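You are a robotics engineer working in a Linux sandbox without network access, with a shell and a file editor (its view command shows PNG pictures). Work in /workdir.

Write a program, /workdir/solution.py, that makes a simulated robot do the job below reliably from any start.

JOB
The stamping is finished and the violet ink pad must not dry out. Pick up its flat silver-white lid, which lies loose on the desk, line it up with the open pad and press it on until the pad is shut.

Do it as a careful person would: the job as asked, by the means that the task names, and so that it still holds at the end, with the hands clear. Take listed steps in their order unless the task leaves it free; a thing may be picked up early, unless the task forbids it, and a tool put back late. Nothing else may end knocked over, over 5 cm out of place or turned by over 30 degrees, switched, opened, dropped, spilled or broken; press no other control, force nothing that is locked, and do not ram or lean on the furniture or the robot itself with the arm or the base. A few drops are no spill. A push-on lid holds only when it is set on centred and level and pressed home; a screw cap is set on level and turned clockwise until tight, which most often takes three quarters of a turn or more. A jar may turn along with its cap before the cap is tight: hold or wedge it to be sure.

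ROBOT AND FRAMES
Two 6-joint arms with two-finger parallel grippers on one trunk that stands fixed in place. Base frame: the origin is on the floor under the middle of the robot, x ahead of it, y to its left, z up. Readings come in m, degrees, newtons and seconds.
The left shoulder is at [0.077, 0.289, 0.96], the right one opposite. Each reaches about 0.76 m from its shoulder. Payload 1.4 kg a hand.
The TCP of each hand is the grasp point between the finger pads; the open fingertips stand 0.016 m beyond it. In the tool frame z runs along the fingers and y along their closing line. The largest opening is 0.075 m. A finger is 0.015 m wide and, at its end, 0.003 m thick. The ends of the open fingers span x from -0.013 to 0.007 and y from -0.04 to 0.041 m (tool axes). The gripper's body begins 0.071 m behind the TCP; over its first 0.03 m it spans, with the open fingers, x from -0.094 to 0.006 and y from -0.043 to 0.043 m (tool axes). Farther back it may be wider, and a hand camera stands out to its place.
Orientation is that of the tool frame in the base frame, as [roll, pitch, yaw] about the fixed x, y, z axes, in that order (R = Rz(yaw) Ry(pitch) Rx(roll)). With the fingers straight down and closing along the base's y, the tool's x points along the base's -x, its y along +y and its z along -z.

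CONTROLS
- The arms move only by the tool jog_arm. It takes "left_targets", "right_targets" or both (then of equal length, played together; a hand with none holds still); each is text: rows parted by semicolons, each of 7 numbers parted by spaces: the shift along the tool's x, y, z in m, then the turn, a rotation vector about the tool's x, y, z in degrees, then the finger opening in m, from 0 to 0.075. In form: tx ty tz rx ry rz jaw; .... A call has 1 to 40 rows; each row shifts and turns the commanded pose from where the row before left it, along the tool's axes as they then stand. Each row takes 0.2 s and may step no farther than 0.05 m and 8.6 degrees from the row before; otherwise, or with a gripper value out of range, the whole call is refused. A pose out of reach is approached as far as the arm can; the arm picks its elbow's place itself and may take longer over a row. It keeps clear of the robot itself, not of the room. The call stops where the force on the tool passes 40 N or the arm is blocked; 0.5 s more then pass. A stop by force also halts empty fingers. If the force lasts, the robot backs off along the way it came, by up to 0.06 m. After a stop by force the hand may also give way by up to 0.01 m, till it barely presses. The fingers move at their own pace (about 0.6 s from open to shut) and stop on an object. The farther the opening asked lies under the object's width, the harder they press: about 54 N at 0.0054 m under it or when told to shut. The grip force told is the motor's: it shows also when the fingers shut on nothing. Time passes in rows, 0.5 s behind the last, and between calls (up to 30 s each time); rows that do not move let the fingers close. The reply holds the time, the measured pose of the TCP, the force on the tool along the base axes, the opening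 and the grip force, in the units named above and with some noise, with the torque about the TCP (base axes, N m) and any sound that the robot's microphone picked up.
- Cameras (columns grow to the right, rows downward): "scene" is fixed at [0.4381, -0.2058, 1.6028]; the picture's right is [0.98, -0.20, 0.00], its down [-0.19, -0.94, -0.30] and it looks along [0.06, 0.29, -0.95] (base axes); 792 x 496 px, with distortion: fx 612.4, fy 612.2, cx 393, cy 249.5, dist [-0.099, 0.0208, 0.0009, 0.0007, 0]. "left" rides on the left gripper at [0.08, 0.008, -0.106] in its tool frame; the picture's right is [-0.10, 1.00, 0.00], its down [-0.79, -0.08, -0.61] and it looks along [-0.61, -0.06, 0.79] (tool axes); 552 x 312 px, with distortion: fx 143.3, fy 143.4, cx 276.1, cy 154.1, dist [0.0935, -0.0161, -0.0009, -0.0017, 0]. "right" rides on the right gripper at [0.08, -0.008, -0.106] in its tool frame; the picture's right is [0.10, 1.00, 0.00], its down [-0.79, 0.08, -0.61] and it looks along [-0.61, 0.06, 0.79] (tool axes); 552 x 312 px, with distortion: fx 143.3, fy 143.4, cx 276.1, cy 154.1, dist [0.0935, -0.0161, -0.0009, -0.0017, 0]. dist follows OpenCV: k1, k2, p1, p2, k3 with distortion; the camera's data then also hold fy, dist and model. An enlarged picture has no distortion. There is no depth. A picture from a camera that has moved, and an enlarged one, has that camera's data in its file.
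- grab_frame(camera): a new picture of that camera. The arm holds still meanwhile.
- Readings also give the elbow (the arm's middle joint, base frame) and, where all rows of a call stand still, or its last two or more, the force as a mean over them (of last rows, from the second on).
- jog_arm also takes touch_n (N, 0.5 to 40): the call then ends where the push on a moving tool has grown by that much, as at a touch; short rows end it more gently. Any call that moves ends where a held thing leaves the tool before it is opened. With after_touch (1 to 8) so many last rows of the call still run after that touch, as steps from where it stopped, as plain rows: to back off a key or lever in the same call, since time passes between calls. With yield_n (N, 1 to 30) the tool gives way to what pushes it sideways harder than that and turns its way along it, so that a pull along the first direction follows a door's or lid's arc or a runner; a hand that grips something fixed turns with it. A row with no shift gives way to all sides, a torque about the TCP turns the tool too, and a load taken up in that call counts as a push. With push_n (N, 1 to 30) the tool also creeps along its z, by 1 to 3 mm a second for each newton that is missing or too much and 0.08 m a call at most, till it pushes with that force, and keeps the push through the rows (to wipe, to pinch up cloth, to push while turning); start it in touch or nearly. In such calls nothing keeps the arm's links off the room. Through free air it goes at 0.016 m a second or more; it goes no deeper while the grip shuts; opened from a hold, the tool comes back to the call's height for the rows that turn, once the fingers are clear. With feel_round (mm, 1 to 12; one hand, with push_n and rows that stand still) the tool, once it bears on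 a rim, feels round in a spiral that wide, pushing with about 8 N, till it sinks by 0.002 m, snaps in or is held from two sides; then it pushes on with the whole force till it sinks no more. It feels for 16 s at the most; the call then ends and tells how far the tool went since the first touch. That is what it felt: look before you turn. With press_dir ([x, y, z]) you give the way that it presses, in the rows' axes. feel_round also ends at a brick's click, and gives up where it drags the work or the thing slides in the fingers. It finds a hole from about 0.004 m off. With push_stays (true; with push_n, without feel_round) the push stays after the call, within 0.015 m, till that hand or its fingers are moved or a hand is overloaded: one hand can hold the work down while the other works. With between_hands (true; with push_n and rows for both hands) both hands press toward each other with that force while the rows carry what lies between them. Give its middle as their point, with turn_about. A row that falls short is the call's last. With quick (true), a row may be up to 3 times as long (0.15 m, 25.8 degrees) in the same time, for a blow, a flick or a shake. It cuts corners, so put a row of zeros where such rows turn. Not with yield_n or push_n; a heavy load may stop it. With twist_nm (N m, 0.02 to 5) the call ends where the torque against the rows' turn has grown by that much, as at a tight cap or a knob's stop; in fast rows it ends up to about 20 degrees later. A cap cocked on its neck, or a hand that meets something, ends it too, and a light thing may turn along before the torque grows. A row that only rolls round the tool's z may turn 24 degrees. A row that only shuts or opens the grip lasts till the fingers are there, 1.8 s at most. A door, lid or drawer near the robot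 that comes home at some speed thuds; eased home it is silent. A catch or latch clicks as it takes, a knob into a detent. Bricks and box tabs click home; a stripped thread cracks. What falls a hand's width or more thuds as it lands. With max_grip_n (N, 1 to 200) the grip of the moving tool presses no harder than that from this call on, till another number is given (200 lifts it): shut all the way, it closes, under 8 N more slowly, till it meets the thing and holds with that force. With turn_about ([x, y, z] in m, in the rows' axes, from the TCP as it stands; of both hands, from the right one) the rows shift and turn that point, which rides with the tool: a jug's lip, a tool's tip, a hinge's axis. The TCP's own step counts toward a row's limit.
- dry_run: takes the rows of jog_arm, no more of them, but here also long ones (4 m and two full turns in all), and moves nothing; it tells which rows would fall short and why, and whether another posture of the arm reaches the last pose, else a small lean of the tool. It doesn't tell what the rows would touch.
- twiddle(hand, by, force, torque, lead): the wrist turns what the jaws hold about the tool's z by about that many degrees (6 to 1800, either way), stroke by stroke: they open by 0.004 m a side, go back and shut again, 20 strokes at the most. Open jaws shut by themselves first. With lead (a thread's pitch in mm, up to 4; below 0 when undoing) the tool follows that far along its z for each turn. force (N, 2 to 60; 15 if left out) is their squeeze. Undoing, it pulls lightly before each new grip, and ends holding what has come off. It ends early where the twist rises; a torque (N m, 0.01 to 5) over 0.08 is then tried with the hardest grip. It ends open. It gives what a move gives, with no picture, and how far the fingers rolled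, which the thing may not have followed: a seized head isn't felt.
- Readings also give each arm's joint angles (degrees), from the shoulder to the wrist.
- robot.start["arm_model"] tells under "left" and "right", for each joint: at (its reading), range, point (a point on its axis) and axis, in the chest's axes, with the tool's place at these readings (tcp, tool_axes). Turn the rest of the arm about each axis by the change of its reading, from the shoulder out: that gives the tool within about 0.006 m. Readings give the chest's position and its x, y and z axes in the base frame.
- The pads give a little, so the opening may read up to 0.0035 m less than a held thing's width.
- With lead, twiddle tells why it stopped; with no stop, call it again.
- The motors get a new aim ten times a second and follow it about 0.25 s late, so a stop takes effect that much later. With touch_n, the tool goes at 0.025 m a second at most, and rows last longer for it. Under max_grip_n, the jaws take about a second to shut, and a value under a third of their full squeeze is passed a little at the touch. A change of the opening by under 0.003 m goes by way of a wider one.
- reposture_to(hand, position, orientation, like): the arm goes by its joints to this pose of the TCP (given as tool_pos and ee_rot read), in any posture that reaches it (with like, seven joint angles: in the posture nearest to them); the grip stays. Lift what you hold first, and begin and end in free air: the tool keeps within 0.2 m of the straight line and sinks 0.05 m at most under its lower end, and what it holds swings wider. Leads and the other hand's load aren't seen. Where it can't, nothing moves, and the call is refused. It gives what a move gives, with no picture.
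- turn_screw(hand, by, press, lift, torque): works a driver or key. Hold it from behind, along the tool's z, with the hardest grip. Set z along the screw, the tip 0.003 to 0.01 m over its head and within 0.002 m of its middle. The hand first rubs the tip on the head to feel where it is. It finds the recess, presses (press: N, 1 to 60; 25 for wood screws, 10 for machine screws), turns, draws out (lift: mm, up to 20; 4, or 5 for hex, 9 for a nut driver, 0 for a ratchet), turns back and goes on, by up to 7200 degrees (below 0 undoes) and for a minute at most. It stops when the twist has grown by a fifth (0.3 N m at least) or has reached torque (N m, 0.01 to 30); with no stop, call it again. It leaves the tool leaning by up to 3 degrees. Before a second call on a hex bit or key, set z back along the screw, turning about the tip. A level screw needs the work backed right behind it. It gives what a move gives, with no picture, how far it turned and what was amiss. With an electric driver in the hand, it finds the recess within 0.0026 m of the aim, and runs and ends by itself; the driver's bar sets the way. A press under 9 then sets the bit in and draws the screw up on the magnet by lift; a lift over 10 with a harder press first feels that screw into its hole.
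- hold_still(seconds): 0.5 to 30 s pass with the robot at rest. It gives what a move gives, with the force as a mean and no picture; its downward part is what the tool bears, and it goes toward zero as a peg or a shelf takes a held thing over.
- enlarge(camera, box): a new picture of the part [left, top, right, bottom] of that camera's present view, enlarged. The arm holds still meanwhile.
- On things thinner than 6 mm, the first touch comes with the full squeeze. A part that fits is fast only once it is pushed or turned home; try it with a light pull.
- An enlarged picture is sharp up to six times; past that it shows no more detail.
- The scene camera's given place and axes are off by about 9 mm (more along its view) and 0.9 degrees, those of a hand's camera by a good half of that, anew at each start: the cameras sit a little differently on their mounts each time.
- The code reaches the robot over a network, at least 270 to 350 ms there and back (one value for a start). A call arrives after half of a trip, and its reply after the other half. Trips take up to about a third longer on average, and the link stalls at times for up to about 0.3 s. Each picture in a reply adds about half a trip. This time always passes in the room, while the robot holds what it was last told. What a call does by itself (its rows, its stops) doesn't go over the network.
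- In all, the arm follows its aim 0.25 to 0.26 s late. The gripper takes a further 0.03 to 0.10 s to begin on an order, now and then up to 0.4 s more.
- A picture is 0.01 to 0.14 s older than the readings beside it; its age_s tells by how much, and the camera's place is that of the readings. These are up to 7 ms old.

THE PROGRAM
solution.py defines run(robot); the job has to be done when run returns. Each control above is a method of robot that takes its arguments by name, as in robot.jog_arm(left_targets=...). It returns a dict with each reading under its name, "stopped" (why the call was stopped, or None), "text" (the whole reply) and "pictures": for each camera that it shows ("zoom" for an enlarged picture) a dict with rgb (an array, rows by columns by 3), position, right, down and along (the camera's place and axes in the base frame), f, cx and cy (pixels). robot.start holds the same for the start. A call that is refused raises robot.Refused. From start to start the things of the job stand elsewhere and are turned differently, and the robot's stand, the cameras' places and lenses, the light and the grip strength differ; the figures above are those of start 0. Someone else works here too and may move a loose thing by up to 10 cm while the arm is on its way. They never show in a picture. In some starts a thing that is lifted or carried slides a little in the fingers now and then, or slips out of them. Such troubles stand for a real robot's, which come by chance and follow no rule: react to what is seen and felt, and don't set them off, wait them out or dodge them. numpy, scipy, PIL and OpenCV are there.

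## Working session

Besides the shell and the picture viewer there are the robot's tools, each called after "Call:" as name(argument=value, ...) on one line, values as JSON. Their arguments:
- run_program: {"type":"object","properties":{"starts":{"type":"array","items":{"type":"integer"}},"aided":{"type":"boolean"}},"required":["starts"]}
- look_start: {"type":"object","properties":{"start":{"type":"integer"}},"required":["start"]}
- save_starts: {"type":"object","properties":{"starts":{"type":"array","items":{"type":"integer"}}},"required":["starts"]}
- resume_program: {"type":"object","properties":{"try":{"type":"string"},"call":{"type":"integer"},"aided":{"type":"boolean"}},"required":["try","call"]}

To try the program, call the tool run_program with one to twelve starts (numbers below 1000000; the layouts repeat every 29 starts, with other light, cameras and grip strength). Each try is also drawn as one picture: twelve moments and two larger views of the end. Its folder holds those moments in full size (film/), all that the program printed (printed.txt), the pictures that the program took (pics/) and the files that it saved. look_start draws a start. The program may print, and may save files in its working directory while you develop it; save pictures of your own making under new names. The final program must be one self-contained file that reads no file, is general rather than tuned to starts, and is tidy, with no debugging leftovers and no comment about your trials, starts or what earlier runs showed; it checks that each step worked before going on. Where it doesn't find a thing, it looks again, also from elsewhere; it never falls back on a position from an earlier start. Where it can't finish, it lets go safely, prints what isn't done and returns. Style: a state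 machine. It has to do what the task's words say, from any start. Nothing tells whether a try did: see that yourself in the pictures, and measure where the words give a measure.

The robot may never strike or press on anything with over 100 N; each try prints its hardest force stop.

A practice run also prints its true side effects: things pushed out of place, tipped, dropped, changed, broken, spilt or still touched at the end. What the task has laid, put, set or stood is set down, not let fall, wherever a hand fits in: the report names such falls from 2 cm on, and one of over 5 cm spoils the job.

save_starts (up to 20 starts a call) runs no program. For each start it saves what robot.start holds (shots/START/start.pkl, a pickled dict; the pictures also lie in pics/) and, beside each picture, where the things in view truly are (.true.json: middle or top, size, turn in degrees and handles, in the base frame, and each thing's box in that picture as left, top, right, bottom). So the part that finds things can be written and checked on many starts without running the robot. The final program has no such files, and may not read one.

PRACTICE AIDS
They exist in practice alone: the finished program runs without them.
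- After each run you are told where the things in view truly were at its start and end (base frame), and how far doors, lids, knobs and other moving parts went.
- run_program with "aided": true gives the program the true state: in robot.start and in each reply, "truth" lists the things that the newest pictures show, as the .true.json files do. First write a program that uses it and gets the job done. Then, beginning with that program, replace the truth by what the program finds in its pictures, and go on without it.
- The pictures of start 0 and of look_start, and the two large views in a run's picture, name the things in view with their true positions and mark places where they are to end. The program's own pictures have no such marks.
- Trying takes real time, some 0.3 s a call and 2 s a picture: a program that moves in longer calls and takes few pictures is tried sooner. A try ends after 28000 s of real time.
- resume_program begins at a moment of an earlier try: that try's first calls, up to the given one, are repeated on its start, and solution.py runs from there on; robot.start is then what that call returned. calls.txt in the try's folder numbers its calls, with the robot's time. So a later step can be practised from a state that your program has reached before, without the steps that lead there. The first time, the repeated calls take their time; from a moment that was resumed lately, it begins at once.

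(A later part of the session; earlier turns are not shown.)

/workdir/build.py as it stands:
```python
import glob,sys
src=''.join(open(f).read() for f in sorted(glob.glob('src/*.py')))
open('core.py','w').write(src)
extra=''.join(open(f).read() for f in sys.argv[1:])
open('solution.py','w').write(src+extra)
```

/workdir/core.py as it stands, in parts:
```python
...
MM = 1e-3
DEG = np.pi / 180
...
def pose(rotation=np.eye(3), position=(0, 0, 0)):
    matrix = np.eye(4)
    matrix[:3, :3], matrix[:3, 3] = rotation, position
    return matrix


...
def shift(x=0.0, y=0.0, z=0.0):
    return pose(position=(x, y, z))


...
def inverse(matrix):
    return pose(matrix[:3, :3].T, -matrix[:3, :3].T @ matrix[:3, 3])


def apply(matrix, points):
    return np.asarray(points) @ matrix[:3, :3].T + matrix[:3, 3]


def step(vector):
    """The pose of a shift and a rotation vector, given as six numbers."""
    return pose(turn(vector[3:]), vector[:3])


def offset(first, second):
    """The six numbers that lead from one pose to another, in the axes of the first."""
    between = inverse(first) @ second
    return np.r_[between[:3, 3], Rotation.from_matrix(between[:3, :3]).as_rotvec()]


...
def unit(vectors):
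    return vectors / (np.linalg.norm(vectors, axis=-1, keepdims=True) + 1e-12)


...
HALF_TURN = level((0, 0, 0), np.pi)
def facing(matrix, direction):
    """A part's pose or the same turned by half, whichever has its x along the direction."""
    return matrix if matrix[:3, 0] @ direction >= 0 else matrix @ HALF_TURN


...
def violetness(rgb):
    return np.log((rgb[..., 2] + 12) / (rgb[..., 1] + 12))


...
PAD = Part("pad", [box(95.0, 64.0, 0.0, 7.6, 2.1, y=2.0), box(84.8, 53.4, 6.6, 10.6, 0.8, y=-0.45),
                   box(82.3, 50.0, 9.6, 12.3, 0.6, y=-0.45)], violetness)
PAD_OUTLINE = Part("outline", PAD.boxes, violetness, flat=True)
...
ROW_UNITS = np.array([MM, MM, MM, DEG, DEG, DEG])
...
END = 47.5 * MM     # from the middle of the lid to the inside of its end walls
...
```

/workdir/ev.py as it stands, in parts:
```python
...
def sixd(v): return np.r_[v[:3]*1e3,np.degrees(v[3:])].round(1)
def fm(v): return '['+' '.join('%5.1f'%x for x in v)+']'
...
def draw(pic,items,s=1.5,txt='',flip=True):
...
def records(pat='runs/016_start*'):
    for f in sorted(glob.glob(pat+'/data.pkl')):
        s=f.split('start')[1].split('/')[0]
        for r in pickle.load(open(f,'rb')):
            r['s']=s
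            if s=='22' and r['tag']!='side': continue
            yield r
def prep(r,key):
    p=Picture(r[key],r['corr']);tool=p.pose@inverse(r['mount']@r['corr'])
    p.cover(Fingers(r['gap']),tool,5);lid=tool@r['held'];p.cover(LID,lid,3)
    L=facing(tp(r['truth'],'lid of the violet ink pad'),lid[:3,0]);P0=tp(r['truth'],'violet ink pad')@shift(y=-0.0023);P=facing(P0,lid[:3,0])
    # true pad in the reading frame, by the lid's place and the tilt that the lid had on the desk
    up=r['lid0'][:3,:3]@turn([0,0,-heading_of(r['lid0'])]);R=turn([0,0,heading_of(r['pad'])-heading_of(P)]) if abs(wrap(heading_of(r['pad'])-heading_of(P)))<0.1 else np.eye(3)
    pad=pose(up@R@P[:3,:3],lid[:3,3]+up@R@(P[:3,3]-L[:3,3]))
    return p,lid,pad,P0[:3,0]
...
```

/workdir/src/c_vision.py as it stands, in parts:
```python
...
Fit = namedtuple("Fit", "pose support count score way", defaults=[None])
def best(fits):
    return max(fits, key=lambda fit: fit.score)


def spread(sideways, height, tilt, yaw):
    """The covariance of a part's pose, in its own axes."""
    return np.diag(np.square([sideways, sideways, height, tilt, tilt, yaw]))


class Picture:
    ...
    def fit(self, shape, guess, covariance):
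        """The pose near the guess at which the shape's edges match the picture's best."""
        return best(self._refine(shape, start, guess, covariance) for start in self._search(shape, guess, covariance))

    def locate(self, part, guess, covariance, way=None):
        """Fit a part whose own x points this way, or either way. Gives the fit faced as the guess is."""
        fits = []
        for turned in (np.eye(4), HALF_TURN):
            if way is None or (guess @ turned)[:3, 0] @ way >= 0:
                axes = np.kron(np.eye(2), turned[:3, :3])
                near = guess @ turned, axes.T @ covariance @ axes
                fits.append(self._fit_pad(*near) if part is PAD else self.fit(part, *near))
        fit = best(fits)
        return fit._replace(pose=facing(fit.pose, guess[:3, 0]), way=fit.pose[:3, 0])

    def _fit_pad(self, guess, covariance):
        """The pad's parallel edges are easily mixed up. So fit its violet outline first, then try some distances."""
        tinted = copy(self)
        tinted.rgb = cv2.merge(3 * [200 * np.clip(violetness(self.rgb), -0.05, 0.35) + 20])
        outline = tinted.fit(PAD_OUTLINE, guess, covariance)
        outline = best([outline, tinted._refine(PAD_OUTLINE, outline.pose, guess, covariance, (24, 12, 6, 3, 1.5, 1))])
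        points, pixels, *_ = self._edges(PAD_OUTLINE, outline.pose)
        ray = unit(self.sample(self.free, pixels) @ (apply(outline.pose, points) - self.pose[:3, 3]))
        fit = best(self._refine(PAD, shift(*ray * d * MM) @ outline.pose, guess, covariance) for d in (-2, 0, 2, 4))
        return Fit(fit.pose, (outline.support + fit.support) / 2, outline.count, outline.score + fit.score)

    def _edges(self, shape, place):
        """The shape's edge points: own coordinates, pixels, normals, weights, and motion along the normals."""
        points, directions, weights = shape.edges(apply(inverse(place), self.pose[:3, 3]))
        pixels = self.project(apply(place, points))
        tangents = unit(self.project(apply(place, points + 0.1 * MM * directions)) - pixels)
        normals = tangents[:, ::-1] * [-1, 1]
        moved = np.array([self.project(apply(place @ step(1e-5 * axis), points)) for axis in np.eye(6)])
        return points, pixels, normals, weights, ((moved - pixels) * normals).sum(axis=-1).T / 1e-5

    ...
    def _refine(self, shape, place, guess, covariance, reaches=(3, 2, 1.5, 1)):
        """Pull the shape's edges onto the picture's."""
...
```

```bash
cd /workdir && cat > t47.py <<'E'
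from ev import *
import time
sig=[float(a) for a in sys.argv[1:]]
recs=[(r['s'],r['tag'],*prep(r,'near')) for r in records() if r['tag'] in (38,28,20)]
for s in sig:
    rng=np.random.default_rng(0);res={}
    for st,tag,p,lid,pad,way in recs:
        for k in range(4):
            g=pad@step(rng.normal(size=6)*np.array([4,4,3,.7,.7,1.5])*ROW_UNITS)
            f=p.locate(PAD,g,spread(s*MM,s*MM,1.2*DEG,2*DEG),way)
            res.setdefault(tag,[]).append(sixd(offset(pad@shift(-END),f.pose@shift(-END))))
    for tag,v in res.items():
        v=np.array(v);m=np.median(v,0);e=np.linalg.norm((v-m)[:,:3],axis=1)
        print(s,tag,'med',fm(m),'sd',fm(v.std(0)),'>2:',(e>2).sum(),'>3:',(e>3).sum(),'of',len(e))
E
python3 t47.py 3 10 > o0.txt & cp src/c_vision.py mine/c_vision_wide.py; wait; cat o0.txt; cp mine/c_vision_018.py src/c_vision.py; python3 build.py; echo old; python3 t47.py 10
```

```text
3.0 38 med [ -0.2   0.0   0.1  -0.2  -0.1   0.2] sd [  1.5   0.5   1.9   0.7   0.7   0.6] >2: 6 >3: 3 of 32
3.0 28 med [ -0.3  -0.2   0.4  -0.1  -0.2   0.3] sd [  1.0   0.7   1.3   0.5   0.7   0.7] >2: 4 >3: 3 of 32
3.0 20 med [  0.2   0.6  -0.3  -0.1  -0.2   0.1] sd [  2.7   1.3   3.0   0.6   0.7   0.7] >2: 18 >3: 15 of 32
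10.0 38 med [ -0.1   0.0   0.1  -0.2  -0.1   0.1] sd [  2.9   1.1   4.5   0.7   0.6   0.5] >2: 9 >3: 7 of 32
10.0 28 med [ -0.1  -0.2   0.5  -0.1  -0.2   0.2] sd [  2.5   0.9   3.8   0.5   0.8   0.6] >2: 6 >3: 5 of 32
10.0 20 med [ -0.1   0.1  -0.1  -0.2  -0.2   0.1] sd [  1.1   0.7   1.3   0.6   0.7   0.6] >2: 9 >3: 3 of 32
old
10.0 38 med [  0.1  -0.1   0.0  -0.2  -0.1   0.1] sd [  3.8   1.5   5.6   0.7   0.6   0.5] >2: 14 >3: 10 of 32
10.0 28 med [ -0.1  -0.2   0.4   0.0  -0.2   0.2] sd [  1.9   0.8   2.8   0.5   0.8   0.7] >2: 6 >3: 5 of 32
10.0 20 med [  0.1   0.2  -0.1  -0.2  -0.2   0.1] sd [  1.3   0.6   1.9   0.6   0.7   0.6] >2: 10 >3: 4 of 32
```

```bash
cd /workdir && cp mine/c_vision_wide.py src/c_vision.py && python3 build.py && cat > t45.py <<'E'
from ev import *
rng=np.random.default_rng(0);ims=[]
cov=spread(10*MM,10*MM,1.2*DEG,2*DEG)
for r in records():
    tag=r['tag']
    if tag not in (38,28,20): continue
    p,lid,ref,way=prep(r,'near')
    for k in range(4):
        g=ref@step(rng.normal(size=6)*np.array([4,4,3,.7,.7,1.5])*ROW_UNITS)
        f=p.locate(PAD,g,cov,way);e=sixd(offset(ref@shift(-END),f.pose@shift(-END)))
        if np.linalg.norm(e[:3])>3:
            t=copy(p);t.rgb=cv2.merge(3*[200*np.clip(violetness(p.rgb),-0.05,0.35)+20])
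            own=lambda T:facing(T,way)
            o=t.fit(PAD_OUTLINE,own(g),cov);o2=t._refine(PAD_OUTLINE,own(ref),own(g),cov)
            print(r['s'],tag,'e',fm(e[:3]),'s%.2f n%d'%(f.support,f.count),'outl',fm(sixd(offset(ref,facing(o.pose,ref[:3,0])))[:3]),'%.1f vs %.1f'%(o.score,o2.score),fm(sixd(offset(ref,facing(o2.pose,ref[:3,0])))[:3]))
            if len(ims)<6 and k<2: ims.append(cv2.resize(draw(t,[(PAD_OUTLINE,o.pose,(0,255,255)),(PAD_OUTLINE,own(ref),(0,0,255))],txt='%s %s'%(r['s'],tag)),(760,430)))
cv2.imwrite('mine/a.png',np.vstack([np.hstack(ims[i:i+2]) for i in (0,2,4)]))
E
python3 t45.py
```

```text
15 38 e [  9.8   3.3 -15.4] s0.70 n42 outl [  9.4   2.2 -14.1] 18.9 vs 24.5 [ -0.1  -0.6  -0.5]
15 38 e [  9.6   3.1 -15.1] s0.72 n42 outl [ -0.3  -0.4  -0.6] 24.3 vs 24.2 [ -0.3  -0.4  -0.6]
15 28 e [  9.2   2.8 -14.3] s0.72 n37 outl [  9.3   1.8 -14.1] 17.9 vs 21.6 [ -0.2  -0.8  -1.5]
15 28 e [  9.4   2.8 -14.5] s0.72 n36 outl [  9.4   1.8 -13.5] 17.1 vs 21.9 [ -0.1  -0.8  -0.9]
21 20 e [  3.6   1.5  -1.7] s0.84 n34 outl [  0.4   1.5   0.9] 23.0 vs 20.6 [  1.8   1.2  -0.2]
21 20 e [  2.7   0.4  -2.5] s0.83 n36 outl [ -1.0   0.7  -0.1] 23.9 vs 23.8 [ -1.0   0.7  -0.1]
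39 38 e [  8.8  -3.2 -12.8] s0.75 n43 outl [  8.4  -3.2 -11.7] 22.8 vs 27.1 [ -0.5   0.3   0.7]
4 38 e [  2.2   0.2  -4.5] s0.87 n33 outl [  0.2   0.5   0.6] 22.1 vs 22.1 [  0.2   0.5   0.6]
4 38 e [  2.3   0.1  -4.6] s0.87 n33 outl [  0.1   0.6  -0.5] 21.6 vs 21.6 [  0.1   0.6  -0.5]
4 38 e [  2.8   0.0  -5.6] s0.87 n33 outl [  0.1   0.2  -0.5] 22.5 vs 22.4 [  0.1   0.2  -0.4]
4 38 e [  2.2   0.3  -4.5] s0.87 n33 outl [  0.1   0.1   0.0] 22.6 vs 22.4 [  0.2   0.1   0.0]
4 28 e [  2.7   0.5  -4.2] s0.86 n34 outl [  0.4  -0.1   1.2] 22.5 vs 22.4 [  0.4  -0.1   1.2]
4 28 e [  2.2   0.1  -3.3] s0.86 n34 outl [  0.3  -0.0   1.0] 22.9 vs 23.0 [  0.3  -0.0   1.0]
4 28 e [  2.5  -0.0  -4.0] s0.87 n34 outl [  0.3  -0.1   0.7] 22.3 vs 22.3 [  0.3  -0.1   0.6]
4 20 e [  1.0   1.1  -2.7] s0.91 n31 outl [ -0.3  -0.2   0.2] 21.2 vs 21.1 [ -0.3  -0.2   0.2]
```

View /workdir/mine/a.png

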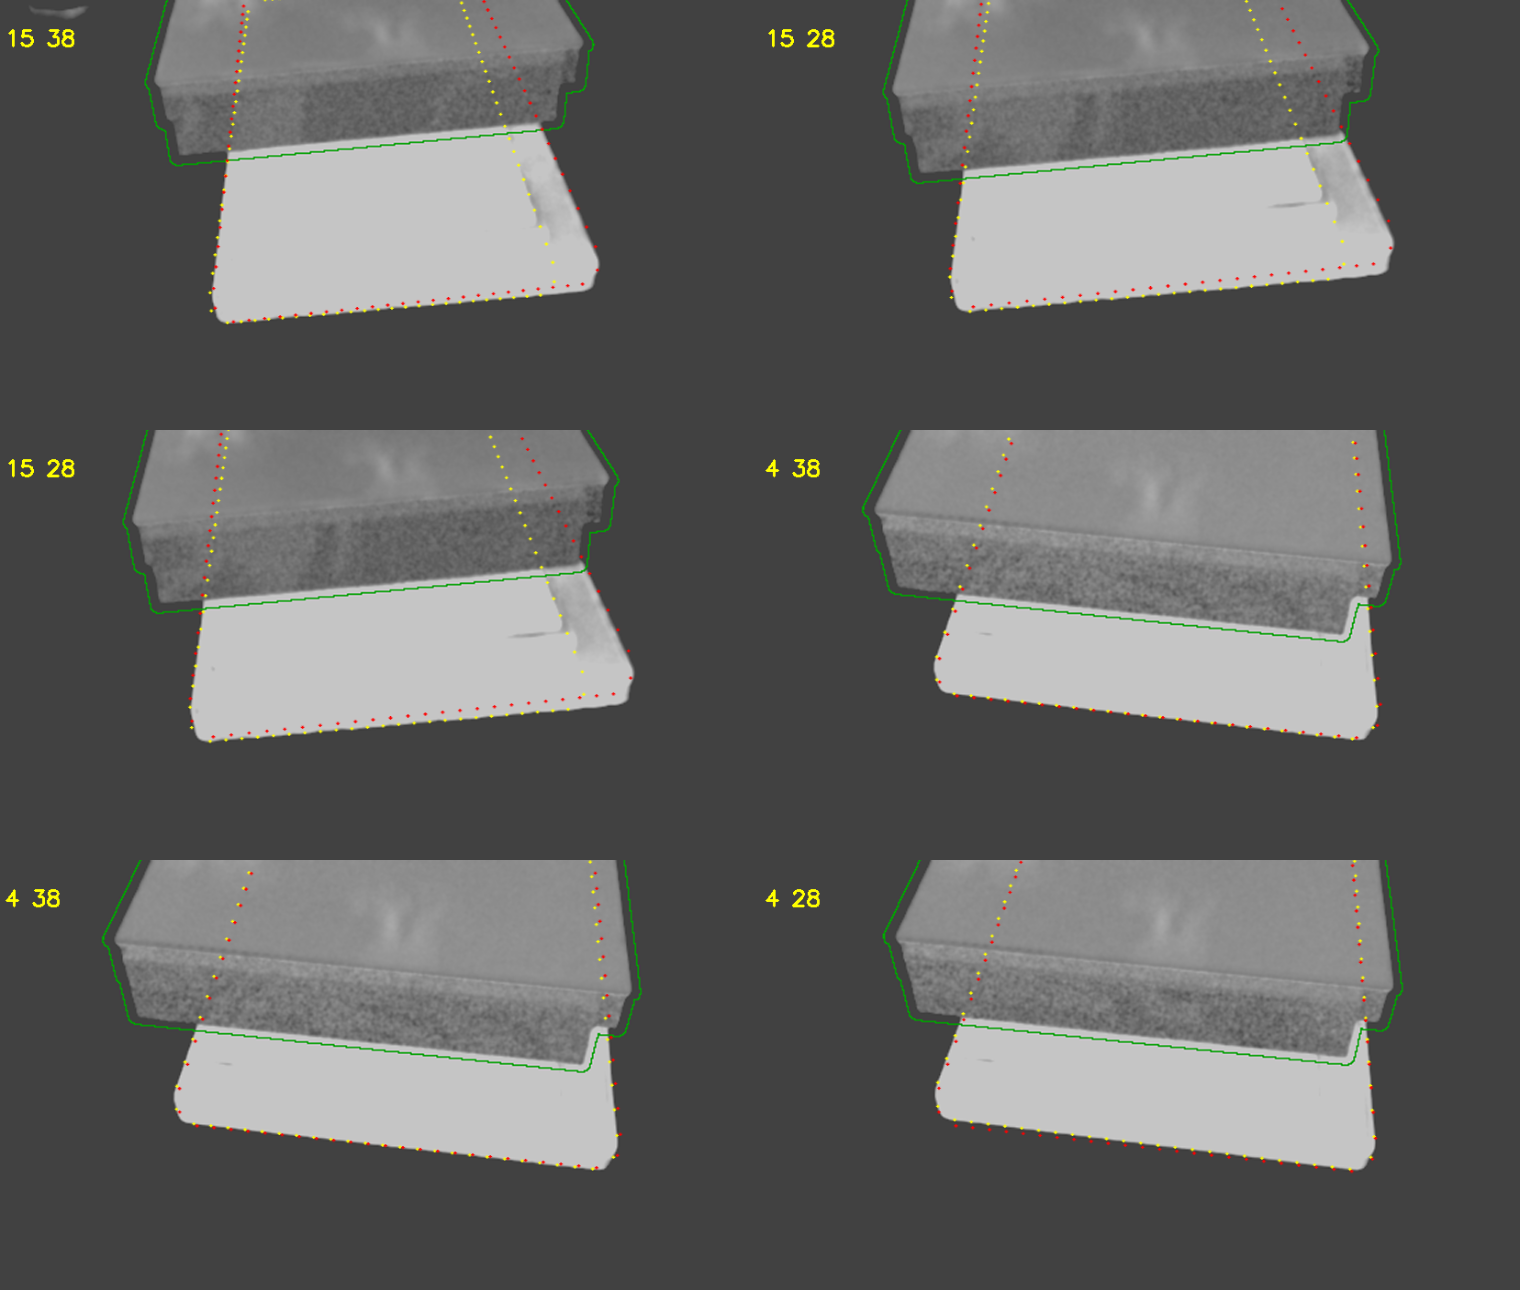

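```bash
cd /workdir && cat > t48.py <<'E'
from ev import *
recs=[(r['s'],r['tag'],*prep(r,'near')) for r in records() if r['tag'] in (50,38,28,20)]
base=float(sys.argv[1]);lo,hi=float(sys.argv[2]),float(sys.argv[3])
rng=np.random.default_rng(0);res={}
cov=spread(8*MM,8*MM,1.2*DEG,2*DEG)
for st,tag,p,lid,pad,way in recs:
    t=copy(p);t.rgb=cv2.merge(3*[80/(hi-lo)*(np.clip(violetness(p.rgb),lo,hi)-lo)+base])
    for k in range(3):
        g=facing(pad@step(rng.normal(size=6)*np.array([4,4,3,.7,.7,1.5])*ROW_UNITS),way)
        o=t.fit(PAD_OUTLINE,g,cov)
        o2=best([o,t._refine(PAD_OUTLINE,o.pose,g,cov,(24,12,6,3,1.5,1))])
        out={'o':o,'o2':o2}
        for s in (1,2):
            out['f%d'%s]=p._refine(PAD,o2.pose,o2.pose,spread(s*MM,s*MM,0.5*DEG,0.7*DEG))
        for n,f in out.items(): res.setdefault((tag,n),[]).append(sixd(offset(pad@shift(-END),facing(f.pose,pad[:3,0])@shift(-END))))
for tag,v in res.items():
    v=np.array(v);m=np.median(v,0);e=np.linalg.norm((v)[:,:3],axis=1)
    print(tag,'med',fm(m),'sd',fm(v.std(0)),'>2:',(e>2).sum(),'>3:',(e>3).sum(),'of',len(e))
E
python3 t48.py 220 -0.05 0.35 > o0.txt & python3 t48.py 120 0.05 0.3 > o1.txt; wait; cat o0.txt; echo; cat o1.txt
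```

```text
(50, 'o') med [ -0.3  -0.2   0.4  -0.2   0.2   0.1] sd [  0.5   0.9   0.7   0.9   0.5   0.5] >2: 1 >3: 0 of 24
(50, 'o2') med [ -0.3  -0.2   0.4  -0.2   0.2   0.1] sd [  0.5   0.9   0.7   0.9   0.5   0.5] >2: 1 >3: 0 of 24
(50, 'f1') med [ -0.3  -0.2   0.2  -0.3   0.2   0.1] sd [  0.4   0.9   0.7   0.8   0.5   0.5] >2: 2 >3: 0 of 24
(50, 'f2') med [ -0.3  -0.2   0.2  -0.3   0.2   0.1] sd [  0.4   0.9   0.6   0.8   0.5   0.5] >2: 2 >3: 0 of 24
(38, 'o') med [ -0.1   0.1   0.2  -0.2  -0.3   0.2] sd [  0.9   0.6   1.2   0.4   0.7   0.6] >2: 5 >3: 3 of 24
(38, 'o2') med [ -0.1   0.1   0.2  -0.2  -0.3   0.2] sd [  0.7   0.6   0.9   0.4   0.7   0.6] >2: 3 >3: 2 of 24
(38, 'f1') med [ -0.3   0.1   0.2  -0.2  -0.3   0.2] sd [  0.7   0.5   0.9   0.4   0.6   0.6] >2: 3 >3: 3 of 24
(38, 'f2') med [ -0.3   0.1   0.1  -0.2  -0.3   0.2] sd [  0.7   0.5   0.9   0.4   0.6   0.6] >2: 3 >3: 3 of 24
(28, 'o') med [ -0.1  -0.1   0.4  -0.2  -0.2   0.2] sd [  0.7   0.6   0.9   0.6   0.7   0.7] >2: 4 >3: 0 of 24
(28, 'o2') med [ -0.1  -0.1   0.5  -0.2  -0.2   0.1] sd [  0.6   0.6   0.7   0.6   0.7   0.7] >2: 3 >3: 0 of 24
(28, 'f1') med [ -0.2  -0.1   0.5  -0.2  -0.2   0.2] sd [  0.6   0.6   0.7   0.5   0.7   0.7] >2: 2 >3: 0 of 24
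(28, 'f2') med [ -0.2  -0.1   0.4  -0.2  -0.2   0.2] sd [  0.6   0.5   0.7   0.5   0.7   0.7] >2: 2 >3: 0 of 24
(20, 'o') med [ -0.1   0.3  -0.1   0.0  -0.2   0.2] sd [  1.2   0.5   1.8   0.6   0.7   0.6] >2: 4 >3: 4 of 24
(20, 'o2') med [ -0.2   0.2   0.1   0.0  -0.1   0.2] sd [  0.7   0.6   0.8   0.6   0.7   0.6] >2: 3 >3: 0 of 24
(20, 'f1') med [ -0.3   0.2   0.2  -0.1  -0.1   0.2] sd [  0.6   0.5   0.8   0.6   0.7   0.6] >2: 3 >3: 0 of 24
(20, 'f2') med [ -0.3   0.2   0.2  -0.1  -0.1   0.2] sd [  0.6   0.6   0.8   0.6   0.7   0.6] >2: 3 >3: 1 of 24

(50, 'o') med [ -0.2  -0.2   0.4  -0.2   0.2   0.1] sd [  0.5   0.9   0.7   0.9   0.5   0.5] >2: 2 >3: 0 of 24
(50, 'o2') med [ -0.2  -0.2   0.5  -0.2   0.2   0.1] sd [  0.5   0.9   0.7   0.9   0.5   0.5] >2: 2 >3: 0 of 24
(50, 'f1') med [ -0.2  -0.2   0.2  -0.2   0.2   0.1] sd [  0.4   0.9   0.7   0.9   0.5   0.5] >2: 2 >3: 0 of 24
(50, 'f2') med [ -0.2  -0.2   0.2  -0.2   0.2   0.1] sd [  0.4   0.9   0.6   0.8   0.5   0.5] >2: 2 >3: 0 of 24
(38, 'o') med [ -0.1   0.1   0.3  -0.2  -0.3   0.2] sd [  0.8   0.6   0.9   0.4   0.7   0.6] >2: 3 >3: 3 of 24
(38, 'o2') med [ -0.1   0.1   0.3  -0.2  -0.3   0.2] sd [  0.8   0.6   0.9   0.4   0.7   0.6] >2: 3 >3: 3 of 24
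(38, 'f1') med [ -0.3   0.1   0.2  -0.2  -0.3   0.2] sd [  0.7   0.5   0.9   0.4   0.6   0.6] >2: 3 >3: 3 of 24
(38, 'f2') med [ -0.3   0.1   0.2  -0.2  -0.3   0.2] sd [  0.7   0.5   0.9   0.4   0.6   0.6] >2: 3 >3: 2 of 24
(28, 'o') med [  0.1  -0.1   0.5  -0.2  -0.2   0.1] sd [  0.6   0.6   0.8   0.6   0.7   0.7] >2: 3 >3: 0 of 24
(28, 'o2') med [  0.1  -0.1   0.5  -0.2  -0.2   0.1] sd [  0.6   0.6   0.8   0.6   0.7   0.7] >2: 3 >3: 0 of 24
(28, 'f1') med [ -0.2  -0.1   0.5  -0.3  -0.2   0.2] sd [  0.6   0.6   0.8   0.5   0.7   0.7] >2: 2 >3: 0 of 24
(28, 'f2') med [ -0.3  -0.1   0.5  -0.2  -0.2   0.2] sd [  0.6   0.6   0.7   0.5   0.7   0.7] >2: 2 >3: 0 of 24
(20, 'o') med [  0.1   0.3   0.0   0.0  -0.2   0.1] sd [  1.2   0.5   1.7   0.6   0.7   0.6] >2: 4 >3: 4 of 24
(20, 'o2') med [ -0.2   0.2   0.2   0.0  -0.1   0.1] sd [  0.7   0.6   0.8   0.6   0.7   0.6] >2: 3 >3: 1 of 24
(20, 'f1') med [ -0.2   0.2   0.2  -0.1  -0.1   0.1] sd [  0.6   0.5   0.8   0.6   0.7   0.6] >2: 3 >3: 1 of 24
(20, 'f2') med [ -0.3   0.2   0.2  -0.1  -0.1   0.1] sd [  0.6   0.5   0.8   0.6   0.7   0.6] >2: 3 >3: 1 of 24
```

```bash
cd /workdir && python3 - <<'E'
p='src/c_vision.py'
s=open(p).read()
old=s[s.index("    def _fit_pad("):s.index("    def _edges(self, shape, place):")]
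new='''    def _fit_pad(self, guess, covariance):
        """The pad's parallel edges are easily mixed up. So fit its violet outline first, and the rest from there."""
        tinted = copy(self)
        tinted.rgb = cv2.merge(3 * [200 * np.clip(violetness(self.rgb), -0.05, 0.35) + 180])
        outline = tinted.fit(PAD_OUTLINE, guess, covariance)
        outline = best([outline, tinted._refine(PAD_OUTLINE, outline.pose, guess, covariance, (24, 12, 6, 3, 1.5, 1))])
        fit = self._refine(PAD, outline.pose, outline.pose, covariance / 16)
        return Fit(fit.pose, (outline.support + fit.support) / 2, outline.count, outline.score + fit.score)

'''
s=s.replace(old,new)
old=s[s.index("        fits = []\n        for turned in"):s.index("        return fit._replace(")]
new='''        fits = []
        for start in (guess, guess @ HALF_TURN) if way is None else [facing(guess, way)]:
            axes = np.kron(np.eye(2), (inverse(guess) @ start)[:3, :3])
            near = start, axes.T @ covariance @ axes
            fits.append(self._fit_pad(*near) if part is PAD else self.fit(part, *near))
        fit = best(fits)
'''
s=s.replace(old,new)
open(p,'w').write(s)
E
python3 build.py; cat t31.py | head -30; python3 t47.py 8 > o0.txt &
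cd /workdir; cat > t49.py <<'E'
from ev import *
rng=np.random.default_rng(0)
for r in records():
    if r['tag'] not in ('side',50,38): continue
    p,lid,pad,way=prep(r,'near');ok=[]
    for k in range(2):
        g=pad@step(rng.normal(size=6)*np.array([2,2,2,1,1,1.5])*ROW_UNITS)
        ray=np.r_[unit(apply(inverse(g),p.pose[:3,3]))*12*MM,0,0,0];cov=spread(3*MM,2*MM,2*DEG,3*DEG)+np.outer(ray,ray)
        a,b=p.locate(PAD,g,cov,way),p.locate(PAD,g,cov,-way)
        ok.append('%5.1f s%.2f %s'%(a.score-b.score,a.support,fm(sixd(offset(pad@shift(-END),a.pose@shift(-END))))))
    print(r['s'],r['tag'],*ok)
E
python3 t49.py; wait; cat o0.txt
```

```text
from ev import *
import time
rng=np.random.default_rng(int(sys.argv[1]));bad=0;n=0;t0=time.time()
for r in records():
    if r['tag'] not in (50,38): continue
    full,lid,pad,way=prep(r,'full');zoom=prep(r,'both')[0]
    px=zoom.project(apply(pad,[(-0.035,0,TOP)]));v=violetness(zoom.sample(zoom.rgb,px))[0]
    px=zoom.project(apply(lid,[(-0.035,0,TOP)]));vl=violetness(zoom.sample(zoom.rgb,px))[0]
    out=[]
    for sig in (6,12,20):
        g=pad@step(rng.normal(size=6)*np.array([sig,sig,3,1.5,1.5,2])*ROW_UNITS)
        f=search(lambda p=None: full if p is None else zoom,PAD,g,0.18,way);n+=1
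        e=None if f is None else sixd(offset(pad,facing(f.pose,pad[:3,0])))
        ok=e is not None and abs(e[:3]).max()<3;bad+=not ok
        out.append(('ok%.2f n%d'%(f.support,f.count)) if ok else 'None' if e is None else 'BAD'+fm(e)+'%.2f'%f.support)
    print(r['s'],r['tag'],'v%.2f %.2f'%(v,vl),*out)
print(bad,n,(time.time()-t0)/n)
13 side  29.7 s0.85 [ -0.7  -1.5   1.6  -0.7   0.1  -0.4]  28.3 s0.85 [ -0.7  -1.5   1.5  -0.7   0.1  -0.4]
13 50  25.4 s0.81 [ -0.4  -1.0   0.9  -1.2   0.7  -0.2]  16.3 s0.72 [ -0.3  -1.3   0.8   0.5  -0.6   0.8]
13 38  14.3 s0.80 [  0.5   0.2  -0.1  -1.2  -0.3  -0.3]  14.9 s0.78 [  0.2   0.1   0.2  -0.6   0.6   0.2]
15 side  29.2 s0.83 [  3.7   3.1  -2.4  -0.5  -2.6  -1.8]  25.9 s0.83 [  3.6   3.0  -2.3  -0.6  -2.5  -1.8]
15 50  23.5 s0.81 [  0.6   0.5  -0.7   0.1  -1.2  -0.9]  21.5 s0.79 [  0.4   0.4  -0.5   0.6  -1.1  -0.6]
15 38  11.1 s0.78 [ -0.5   0.4  -0.6   0.0  -0.7  -0.9]  12.1 s0.77 [ -0.4   0.4  -0.6  -0.3  -1.0  -1.1]
21 side  19.3 s0.82 [  3.4  -2.7  -2.2   0.9  -0.9   1.1]  17.9 s0.82 [  3.2  -2.6  -2.1   0.9  -0.8   1.0]
21 50  37.5 s0.89 [ -0.6   1.4   0.0   0.0   0.4  -0.0]  37.5 s0.90 [ -0.7   1.4   0.1  -0.1   0.6  -0.1]
21 38  21.7 s0.89 [ -0.5   0.6   0.5  -0.2   1.0  -0.1]  25.9 s0.86 [ -0.1   0.7   0.1  -0.4  -0.5  -0.4]
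21 side   5.7 s0.75 [  3.3  -4.0  -3.2   0.9  -1.5   1.4]   4.8 s0.75 [  3.3  -4.0  -3.2   1.0  -1.5   1.4]
21 50  34.1 s0.87 [ -0.3  -0.2  -0.1  -0.4  -0.2   0.2]  33.3 s0.88 [ -0.4  -0.2  -0.1  -0.4  -0.1   0.3]
21 38  27.5 s0.86 [ -0.9  -0.3   0.3  -0.2   0.5   0.4]  26.2 s0.87 [ -0.9  -0.2   0.3  -0.3   0.4   0.3]
22 side  12.5 s0.72 [  5.8  -5.8  -3.2   1.4  -1.4   2.2] -10.6 s0.71 [  5.9  -5.8  -3.2   1.3  -1.4   2.1]
22 side  17.9 s0.80 [  2.7  -4.1  -2.9  -1.1   0.3  -0.1]  17.8 s0.80 [  2.1  -3.8  -2.2  -0.1  -0.6   0.6]
27 side  37.1 s0.76 [ -0.9  -1.3   1.1  -0.1  -0.4   0.4]  -2.6 s0.67 [  0.6  -4.9  -1.2   1.3  -1.3   1.3]
27 50  13.6 s0.72 [ -0.8  -0.5   1.7  -0.5  -0.3   0.4]  15.4 s0.71 [ -0.5  -0.5   1.2  -0.8  -1.4   0.3]
27 38   5.3 s0.71 [ -1.9  -0.8   2.6   1.0  -1.2   1.3]   7.9 s0.71 [ -1.6  -0.7   2.0  -0.3  -0.9   0.6]
39 side  26.5 s0.82 [  2.1  -2.7  -2.3   0.9  -1.7   1.5]  23.2 s0.82 [  2.0  -2.6  -2.1   0.9  -1.7   1.5]
39 50  29.2 s0.79 [  0.1  -0.3   0.8   0.4   0.4   0.8]  25.3 s0.83 [ -0.2  -0.3   1.1   0.2   1.5   0.9]
39 38  19.0 s0.85 [ -0.6   0.1   0.4  -0.9   1.2   0.1]  16.6 s0.80 [ -0.3   0.2  -0.0  -1.2  -1.4  -0.1]
4 side  29.0 s0.84 [  0.2   0.4  -1.5   0.8  -0.9  -0.2]  29.9 s0.84 [  0.2   0.4  -1.6   0.8  -0.9  -0.2]
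4 50   7.4 s0.80 [  0.1   0.5  -0.2   0.7  -1.2  -0.2]   9.0 s0.78 [  0.1   0.5  -0.0   0.2  -0.5  -0.5]
4 38   3.3 s0.81 [  0.1   0.6  -0.4  -0.1  -1.1  -0.4]   4.7 s0.82 [  0.2   0.7  -0.5  -0.8  -1.7  -0.9]
8 side  32.2 s0.86 [ -0.2  -0.3   0.5  -0.0  -0.5   0.2]  32.6 s0.86 [ -0.1  -0.4   0.5  -0.0  -0.6   0.2]
8 50  26.8 s0.82 [ -0.5  -1.5   0.4  -0.7   0.8   0.2]  22.2 s0.82 [ -0.3  -1.6   0.2  -0.2  -0.6   0.5]
8 38   9.0 s0.70 [  0.1  -0.5   0.2  -2.4  -0.4  -1.2]  11.8 s0.79 [  0.2  -0.9   0.2  -0.3  -0.1   0.4]
8.0 38 med [ -0.3   0.1   0.2  -0.3   0.1   0.1] sd [  0.6   0.5   0.8   0.8   0.6   0.5] >2: 4 >3: 0 of 32
8.0 28 med [ -0.3  -0.1   0.5  -0.1  -0.3   0.3] sd [  0.6   0.6   0.8   0.5   0.7   0.7] >2: 0 >3: 0 of 32
8.0 20 med [ -0.3   0.2   0.1  -0.2  -0.2   0.1] sd [  0.6   0.5   0.8   0.6   0.6   0.6] >2: 4 >3: 0 of 32
```

```bash
cd /workdir && wc -l src/*.py devlib.py && cat src/a_geometry.py src/b_shapes.py
```

```text
   75 src/a_geometry.py
   91 src/b_shapes.py
  245 src/c_vision.py
   58 src/d_kinematics.py
  130 src/e_arm.py
   63 src/f_plan.py
  259 src/g_job.py
   87 devlib.py
 1008 total
"""Shut the violet ink pad: pick up its lid, line it up by camera, set it on and press it home.

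The scene camera finds both parts roughly. All fine work is steered by the working hand's own
camera, which measures fingers, lid and pad against each other, so that the errors of the arm's
readings drop out. Lengths are in m and angles in radians unless a name says otherwise.
"""
from collections import Counter, namedtuple
from copy import copy
from itertools import product

import cv2
import numpy as np
from scipy.spatial.transform import Rotation

MM = 1e-3
DEG = np.pi / 180


# ---------------------------------------------------------------- poses (4 x 4 matrices)

def pose(rotation=np.eye(3), position=(0, 0, 0)):
    matrix = np.eye(4)
    matrix[:3, :3], matrix[:3, 3] = rotation, position
    return matrix


def turn(vector):
    return Rotation.from_rotvec(vector).as_matrix()


def shift(x=0.0, y=0.0, z=0.0):
    return pose(position=(x, y, z))


def level(position, heading):
    return pose(turn([0, 0, heading]), position)


def inverse(matrix):
    return pose(matrix[:3, :3].T, -matrix[:3, :3].T @ matrix[:3, 3])


def apply(matrix, points):
    return np.asarray(points) @ matrix[:3, :3].T + matrix[:3, 3]


def step(vector):
    """The pose of a shift and a rotation vector, given as six numbers."""
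    return pose(turn(vector[3:]), vector[:3])


def offset(first, second):
    """The six numbers that lead from one pose to another, in the axes of the first."""
    between = inverse(first) @ second
    return np.r_[between[:3, 3], Rotation.from_matrix(between[:3, :3]).as_rotvec()]


def heading_of(matrix):
    return np.arctan2(matrix[1, 0], matrix[0, 0])


def unit(vectors):
    return vectors / (np.linalg.norm(vectors, axis=-1, keepdims=True) + 1e-12)


def wrap(angle):
    return (angle + np.pi) % (2 * np.pi) - np.pi


HALF_TURN = level((0, 0, 0), np.pi)


def facing(matrix, direction):
    """A part's pose or the same turned by half, whichever has its x along the direction."""
    return matrix if matrix[:3, 0] @ direction >= 0 else matrix @ HALF_TURN


# ---------------------------------------------------------------- shapes
# A part's frame has x along its length and z up, and lies on its underside: for the lid under
# the middle of its plate, for the pad under the middle of its tray, which is off the base's.

Box = namedtuple("Box", "middle half radius")
CORNERS = np.array([(x, y, z) for x in (-1, 1) for y in (-1, 1) for z in (-1, 1)])


def box(length, width, bottom, top, radius=0.0, x=0.0, y=0.0):
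    """A box with rounded edges, given in mm."""
    return Box(np.array([x, y, (bottom + top) / 2]) * MM,
               np.array([length, width, top - bottom]) / 2 * MM, radius * MM)


class Part:
    """A rigid thing made of boxes, and the colour by which its top is known. A flat one shows only its outline."""

    def __init__(self, name, boxes, colour, flat=False):
        self.name, self.boxes, self.colour, self.flat = name, boxes, colour, flat

    def hulls(self):
        return [b.middle + CORNERS * b.half for b in self.boxes]

    def corners(self, place):
        return apply(place, np.concatenate(self.hulls()))

    def edges(self, eye):
        """Points on the edges that show from the eye, the edges' directions and weights."""
        found = [self._edge(b, axis, np.roll([0, first, second], axis), eye)
                 for b in self.boxes for axis in range(3) for first in (-1, 1) for second in (-1, 1)]
        return [np.concatenate(column) for column in zip(*found)]

    def _edge(self, own, axis, side, eye):
        along = np.eye(3)[axis]
        reach = own.half[axis] - own.radius - 0.8 * MM
        count = int(np.clip(reach / MM, 0, 24)) if axis < 2 else int(max(reach, 0) / (0.6 * MM))
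        points = own.middle + side * (own.half - own.radius) + np.outer(np.linspace(-reach, reach, count), along)
        faces = ((eye - points) * side > 0).sum(axis=1)
        grazing = np.cross(along, eye - points)
        grazing *= np.sign(grazing @ side)[:, None]
        points = points + own.radius * unit(np.where((faces == 2)[:, None], side, grazing))
        shown = faces == 1 if axis == 2 or self.flat else faces > 0
        for other in self.boxes:
            if other is not own:
                half = other.half - 0.3 * other.radius + 0.02 * MM
                hits = (other.middle + np.array([-half, half]) - points[:, None]) / (eye - points)[:, None]
                enter, leave = hits.min(axis=1).max(axis=1), hits.max(axis=1).min(axis=1)
                shown &= (enter > leave) | (leave < 0) & (not self.flat)
        weights = np.where((faces == 2) & (own.radius > 0), 0.4, 1.0)
        return points[shown], np.tile(along, (shown.sum(), 1)), weights[shown]


def paleness(rgb):
    return np.log(rgb[..., 1:].min(axis=-1) + 12) - 0.7 * np.log(rgb[..., 0] + 12)


def violetness(rgb):
    return np.log((rgb[..., 2] + 12) / (rgb[..., 1] + 12))


TOP = 12 * MM
LID = Part("lid", [box(95.1, 60.0, 11.8, 12.0), box(94.4, 59.4, 4.5, 11.8),
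                   box(2.0, 54.0, 0.2, 11.6, x=48.5, y=1.0), box(2.0, 54.0, 0.2, 11.6, x=-48.5, y=1.0)], paleness)
PAD = Part("pad", [box(95.0, 64.0, 0.0, 7.6, 2.1, y=2.0), box(84.8, 53.4, 6.6, 10.6, 0.8, y=-0.45),
                   box(82.3, 50.0, 9.6, 12.3, 0.6, y=-0.45)], violetness)
PAD_OUTLINE = Part("outline", PAD.boxes, violetness, flat=True)


class Fingers:
    """Both fingers at an opening, in the tool frame, by the outline that the hand camera sees."""

    OUTLINE = np.array([(-28.7, 0, -15), (-4.4, 0, 16), (7, 0, 16), (7, 2.6, 16), (7, 7.45, -10), (7, 13.9, -25)]) * MM

    def __init__(self, opening):
        self.outlines = [(self.OUTLINE + [0, opening / 2, 0]) * [1, side, 1] for side in (-1, 1)]

    def hulls(self):
        return [hull for a, b, c, d, e, f in self.outlines
                for hull in (np.array([a, b, c, d, e]), np.array([a, e, e + 3.5 * (f - e), b + 2.5 * (a - b)]))]

    def edges(self, eye):
        points, directions = [], []
        for outline in self.outlines:
            for first, second in zip(outline[:4], outline[1:5]):
                count = int(np.clip(np.linalg.norm(second - first) / (0.6 * MM), 5, 20))
                points.append(first + np.outer(np.linspace(0.12, 0.88, count), second - first))
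                directions.append(np.tile(unit(second - first), (count, 1)))
        points = np.concatenate(points)
        return points, np.concatenate(directions), np.ones(len(points))
```

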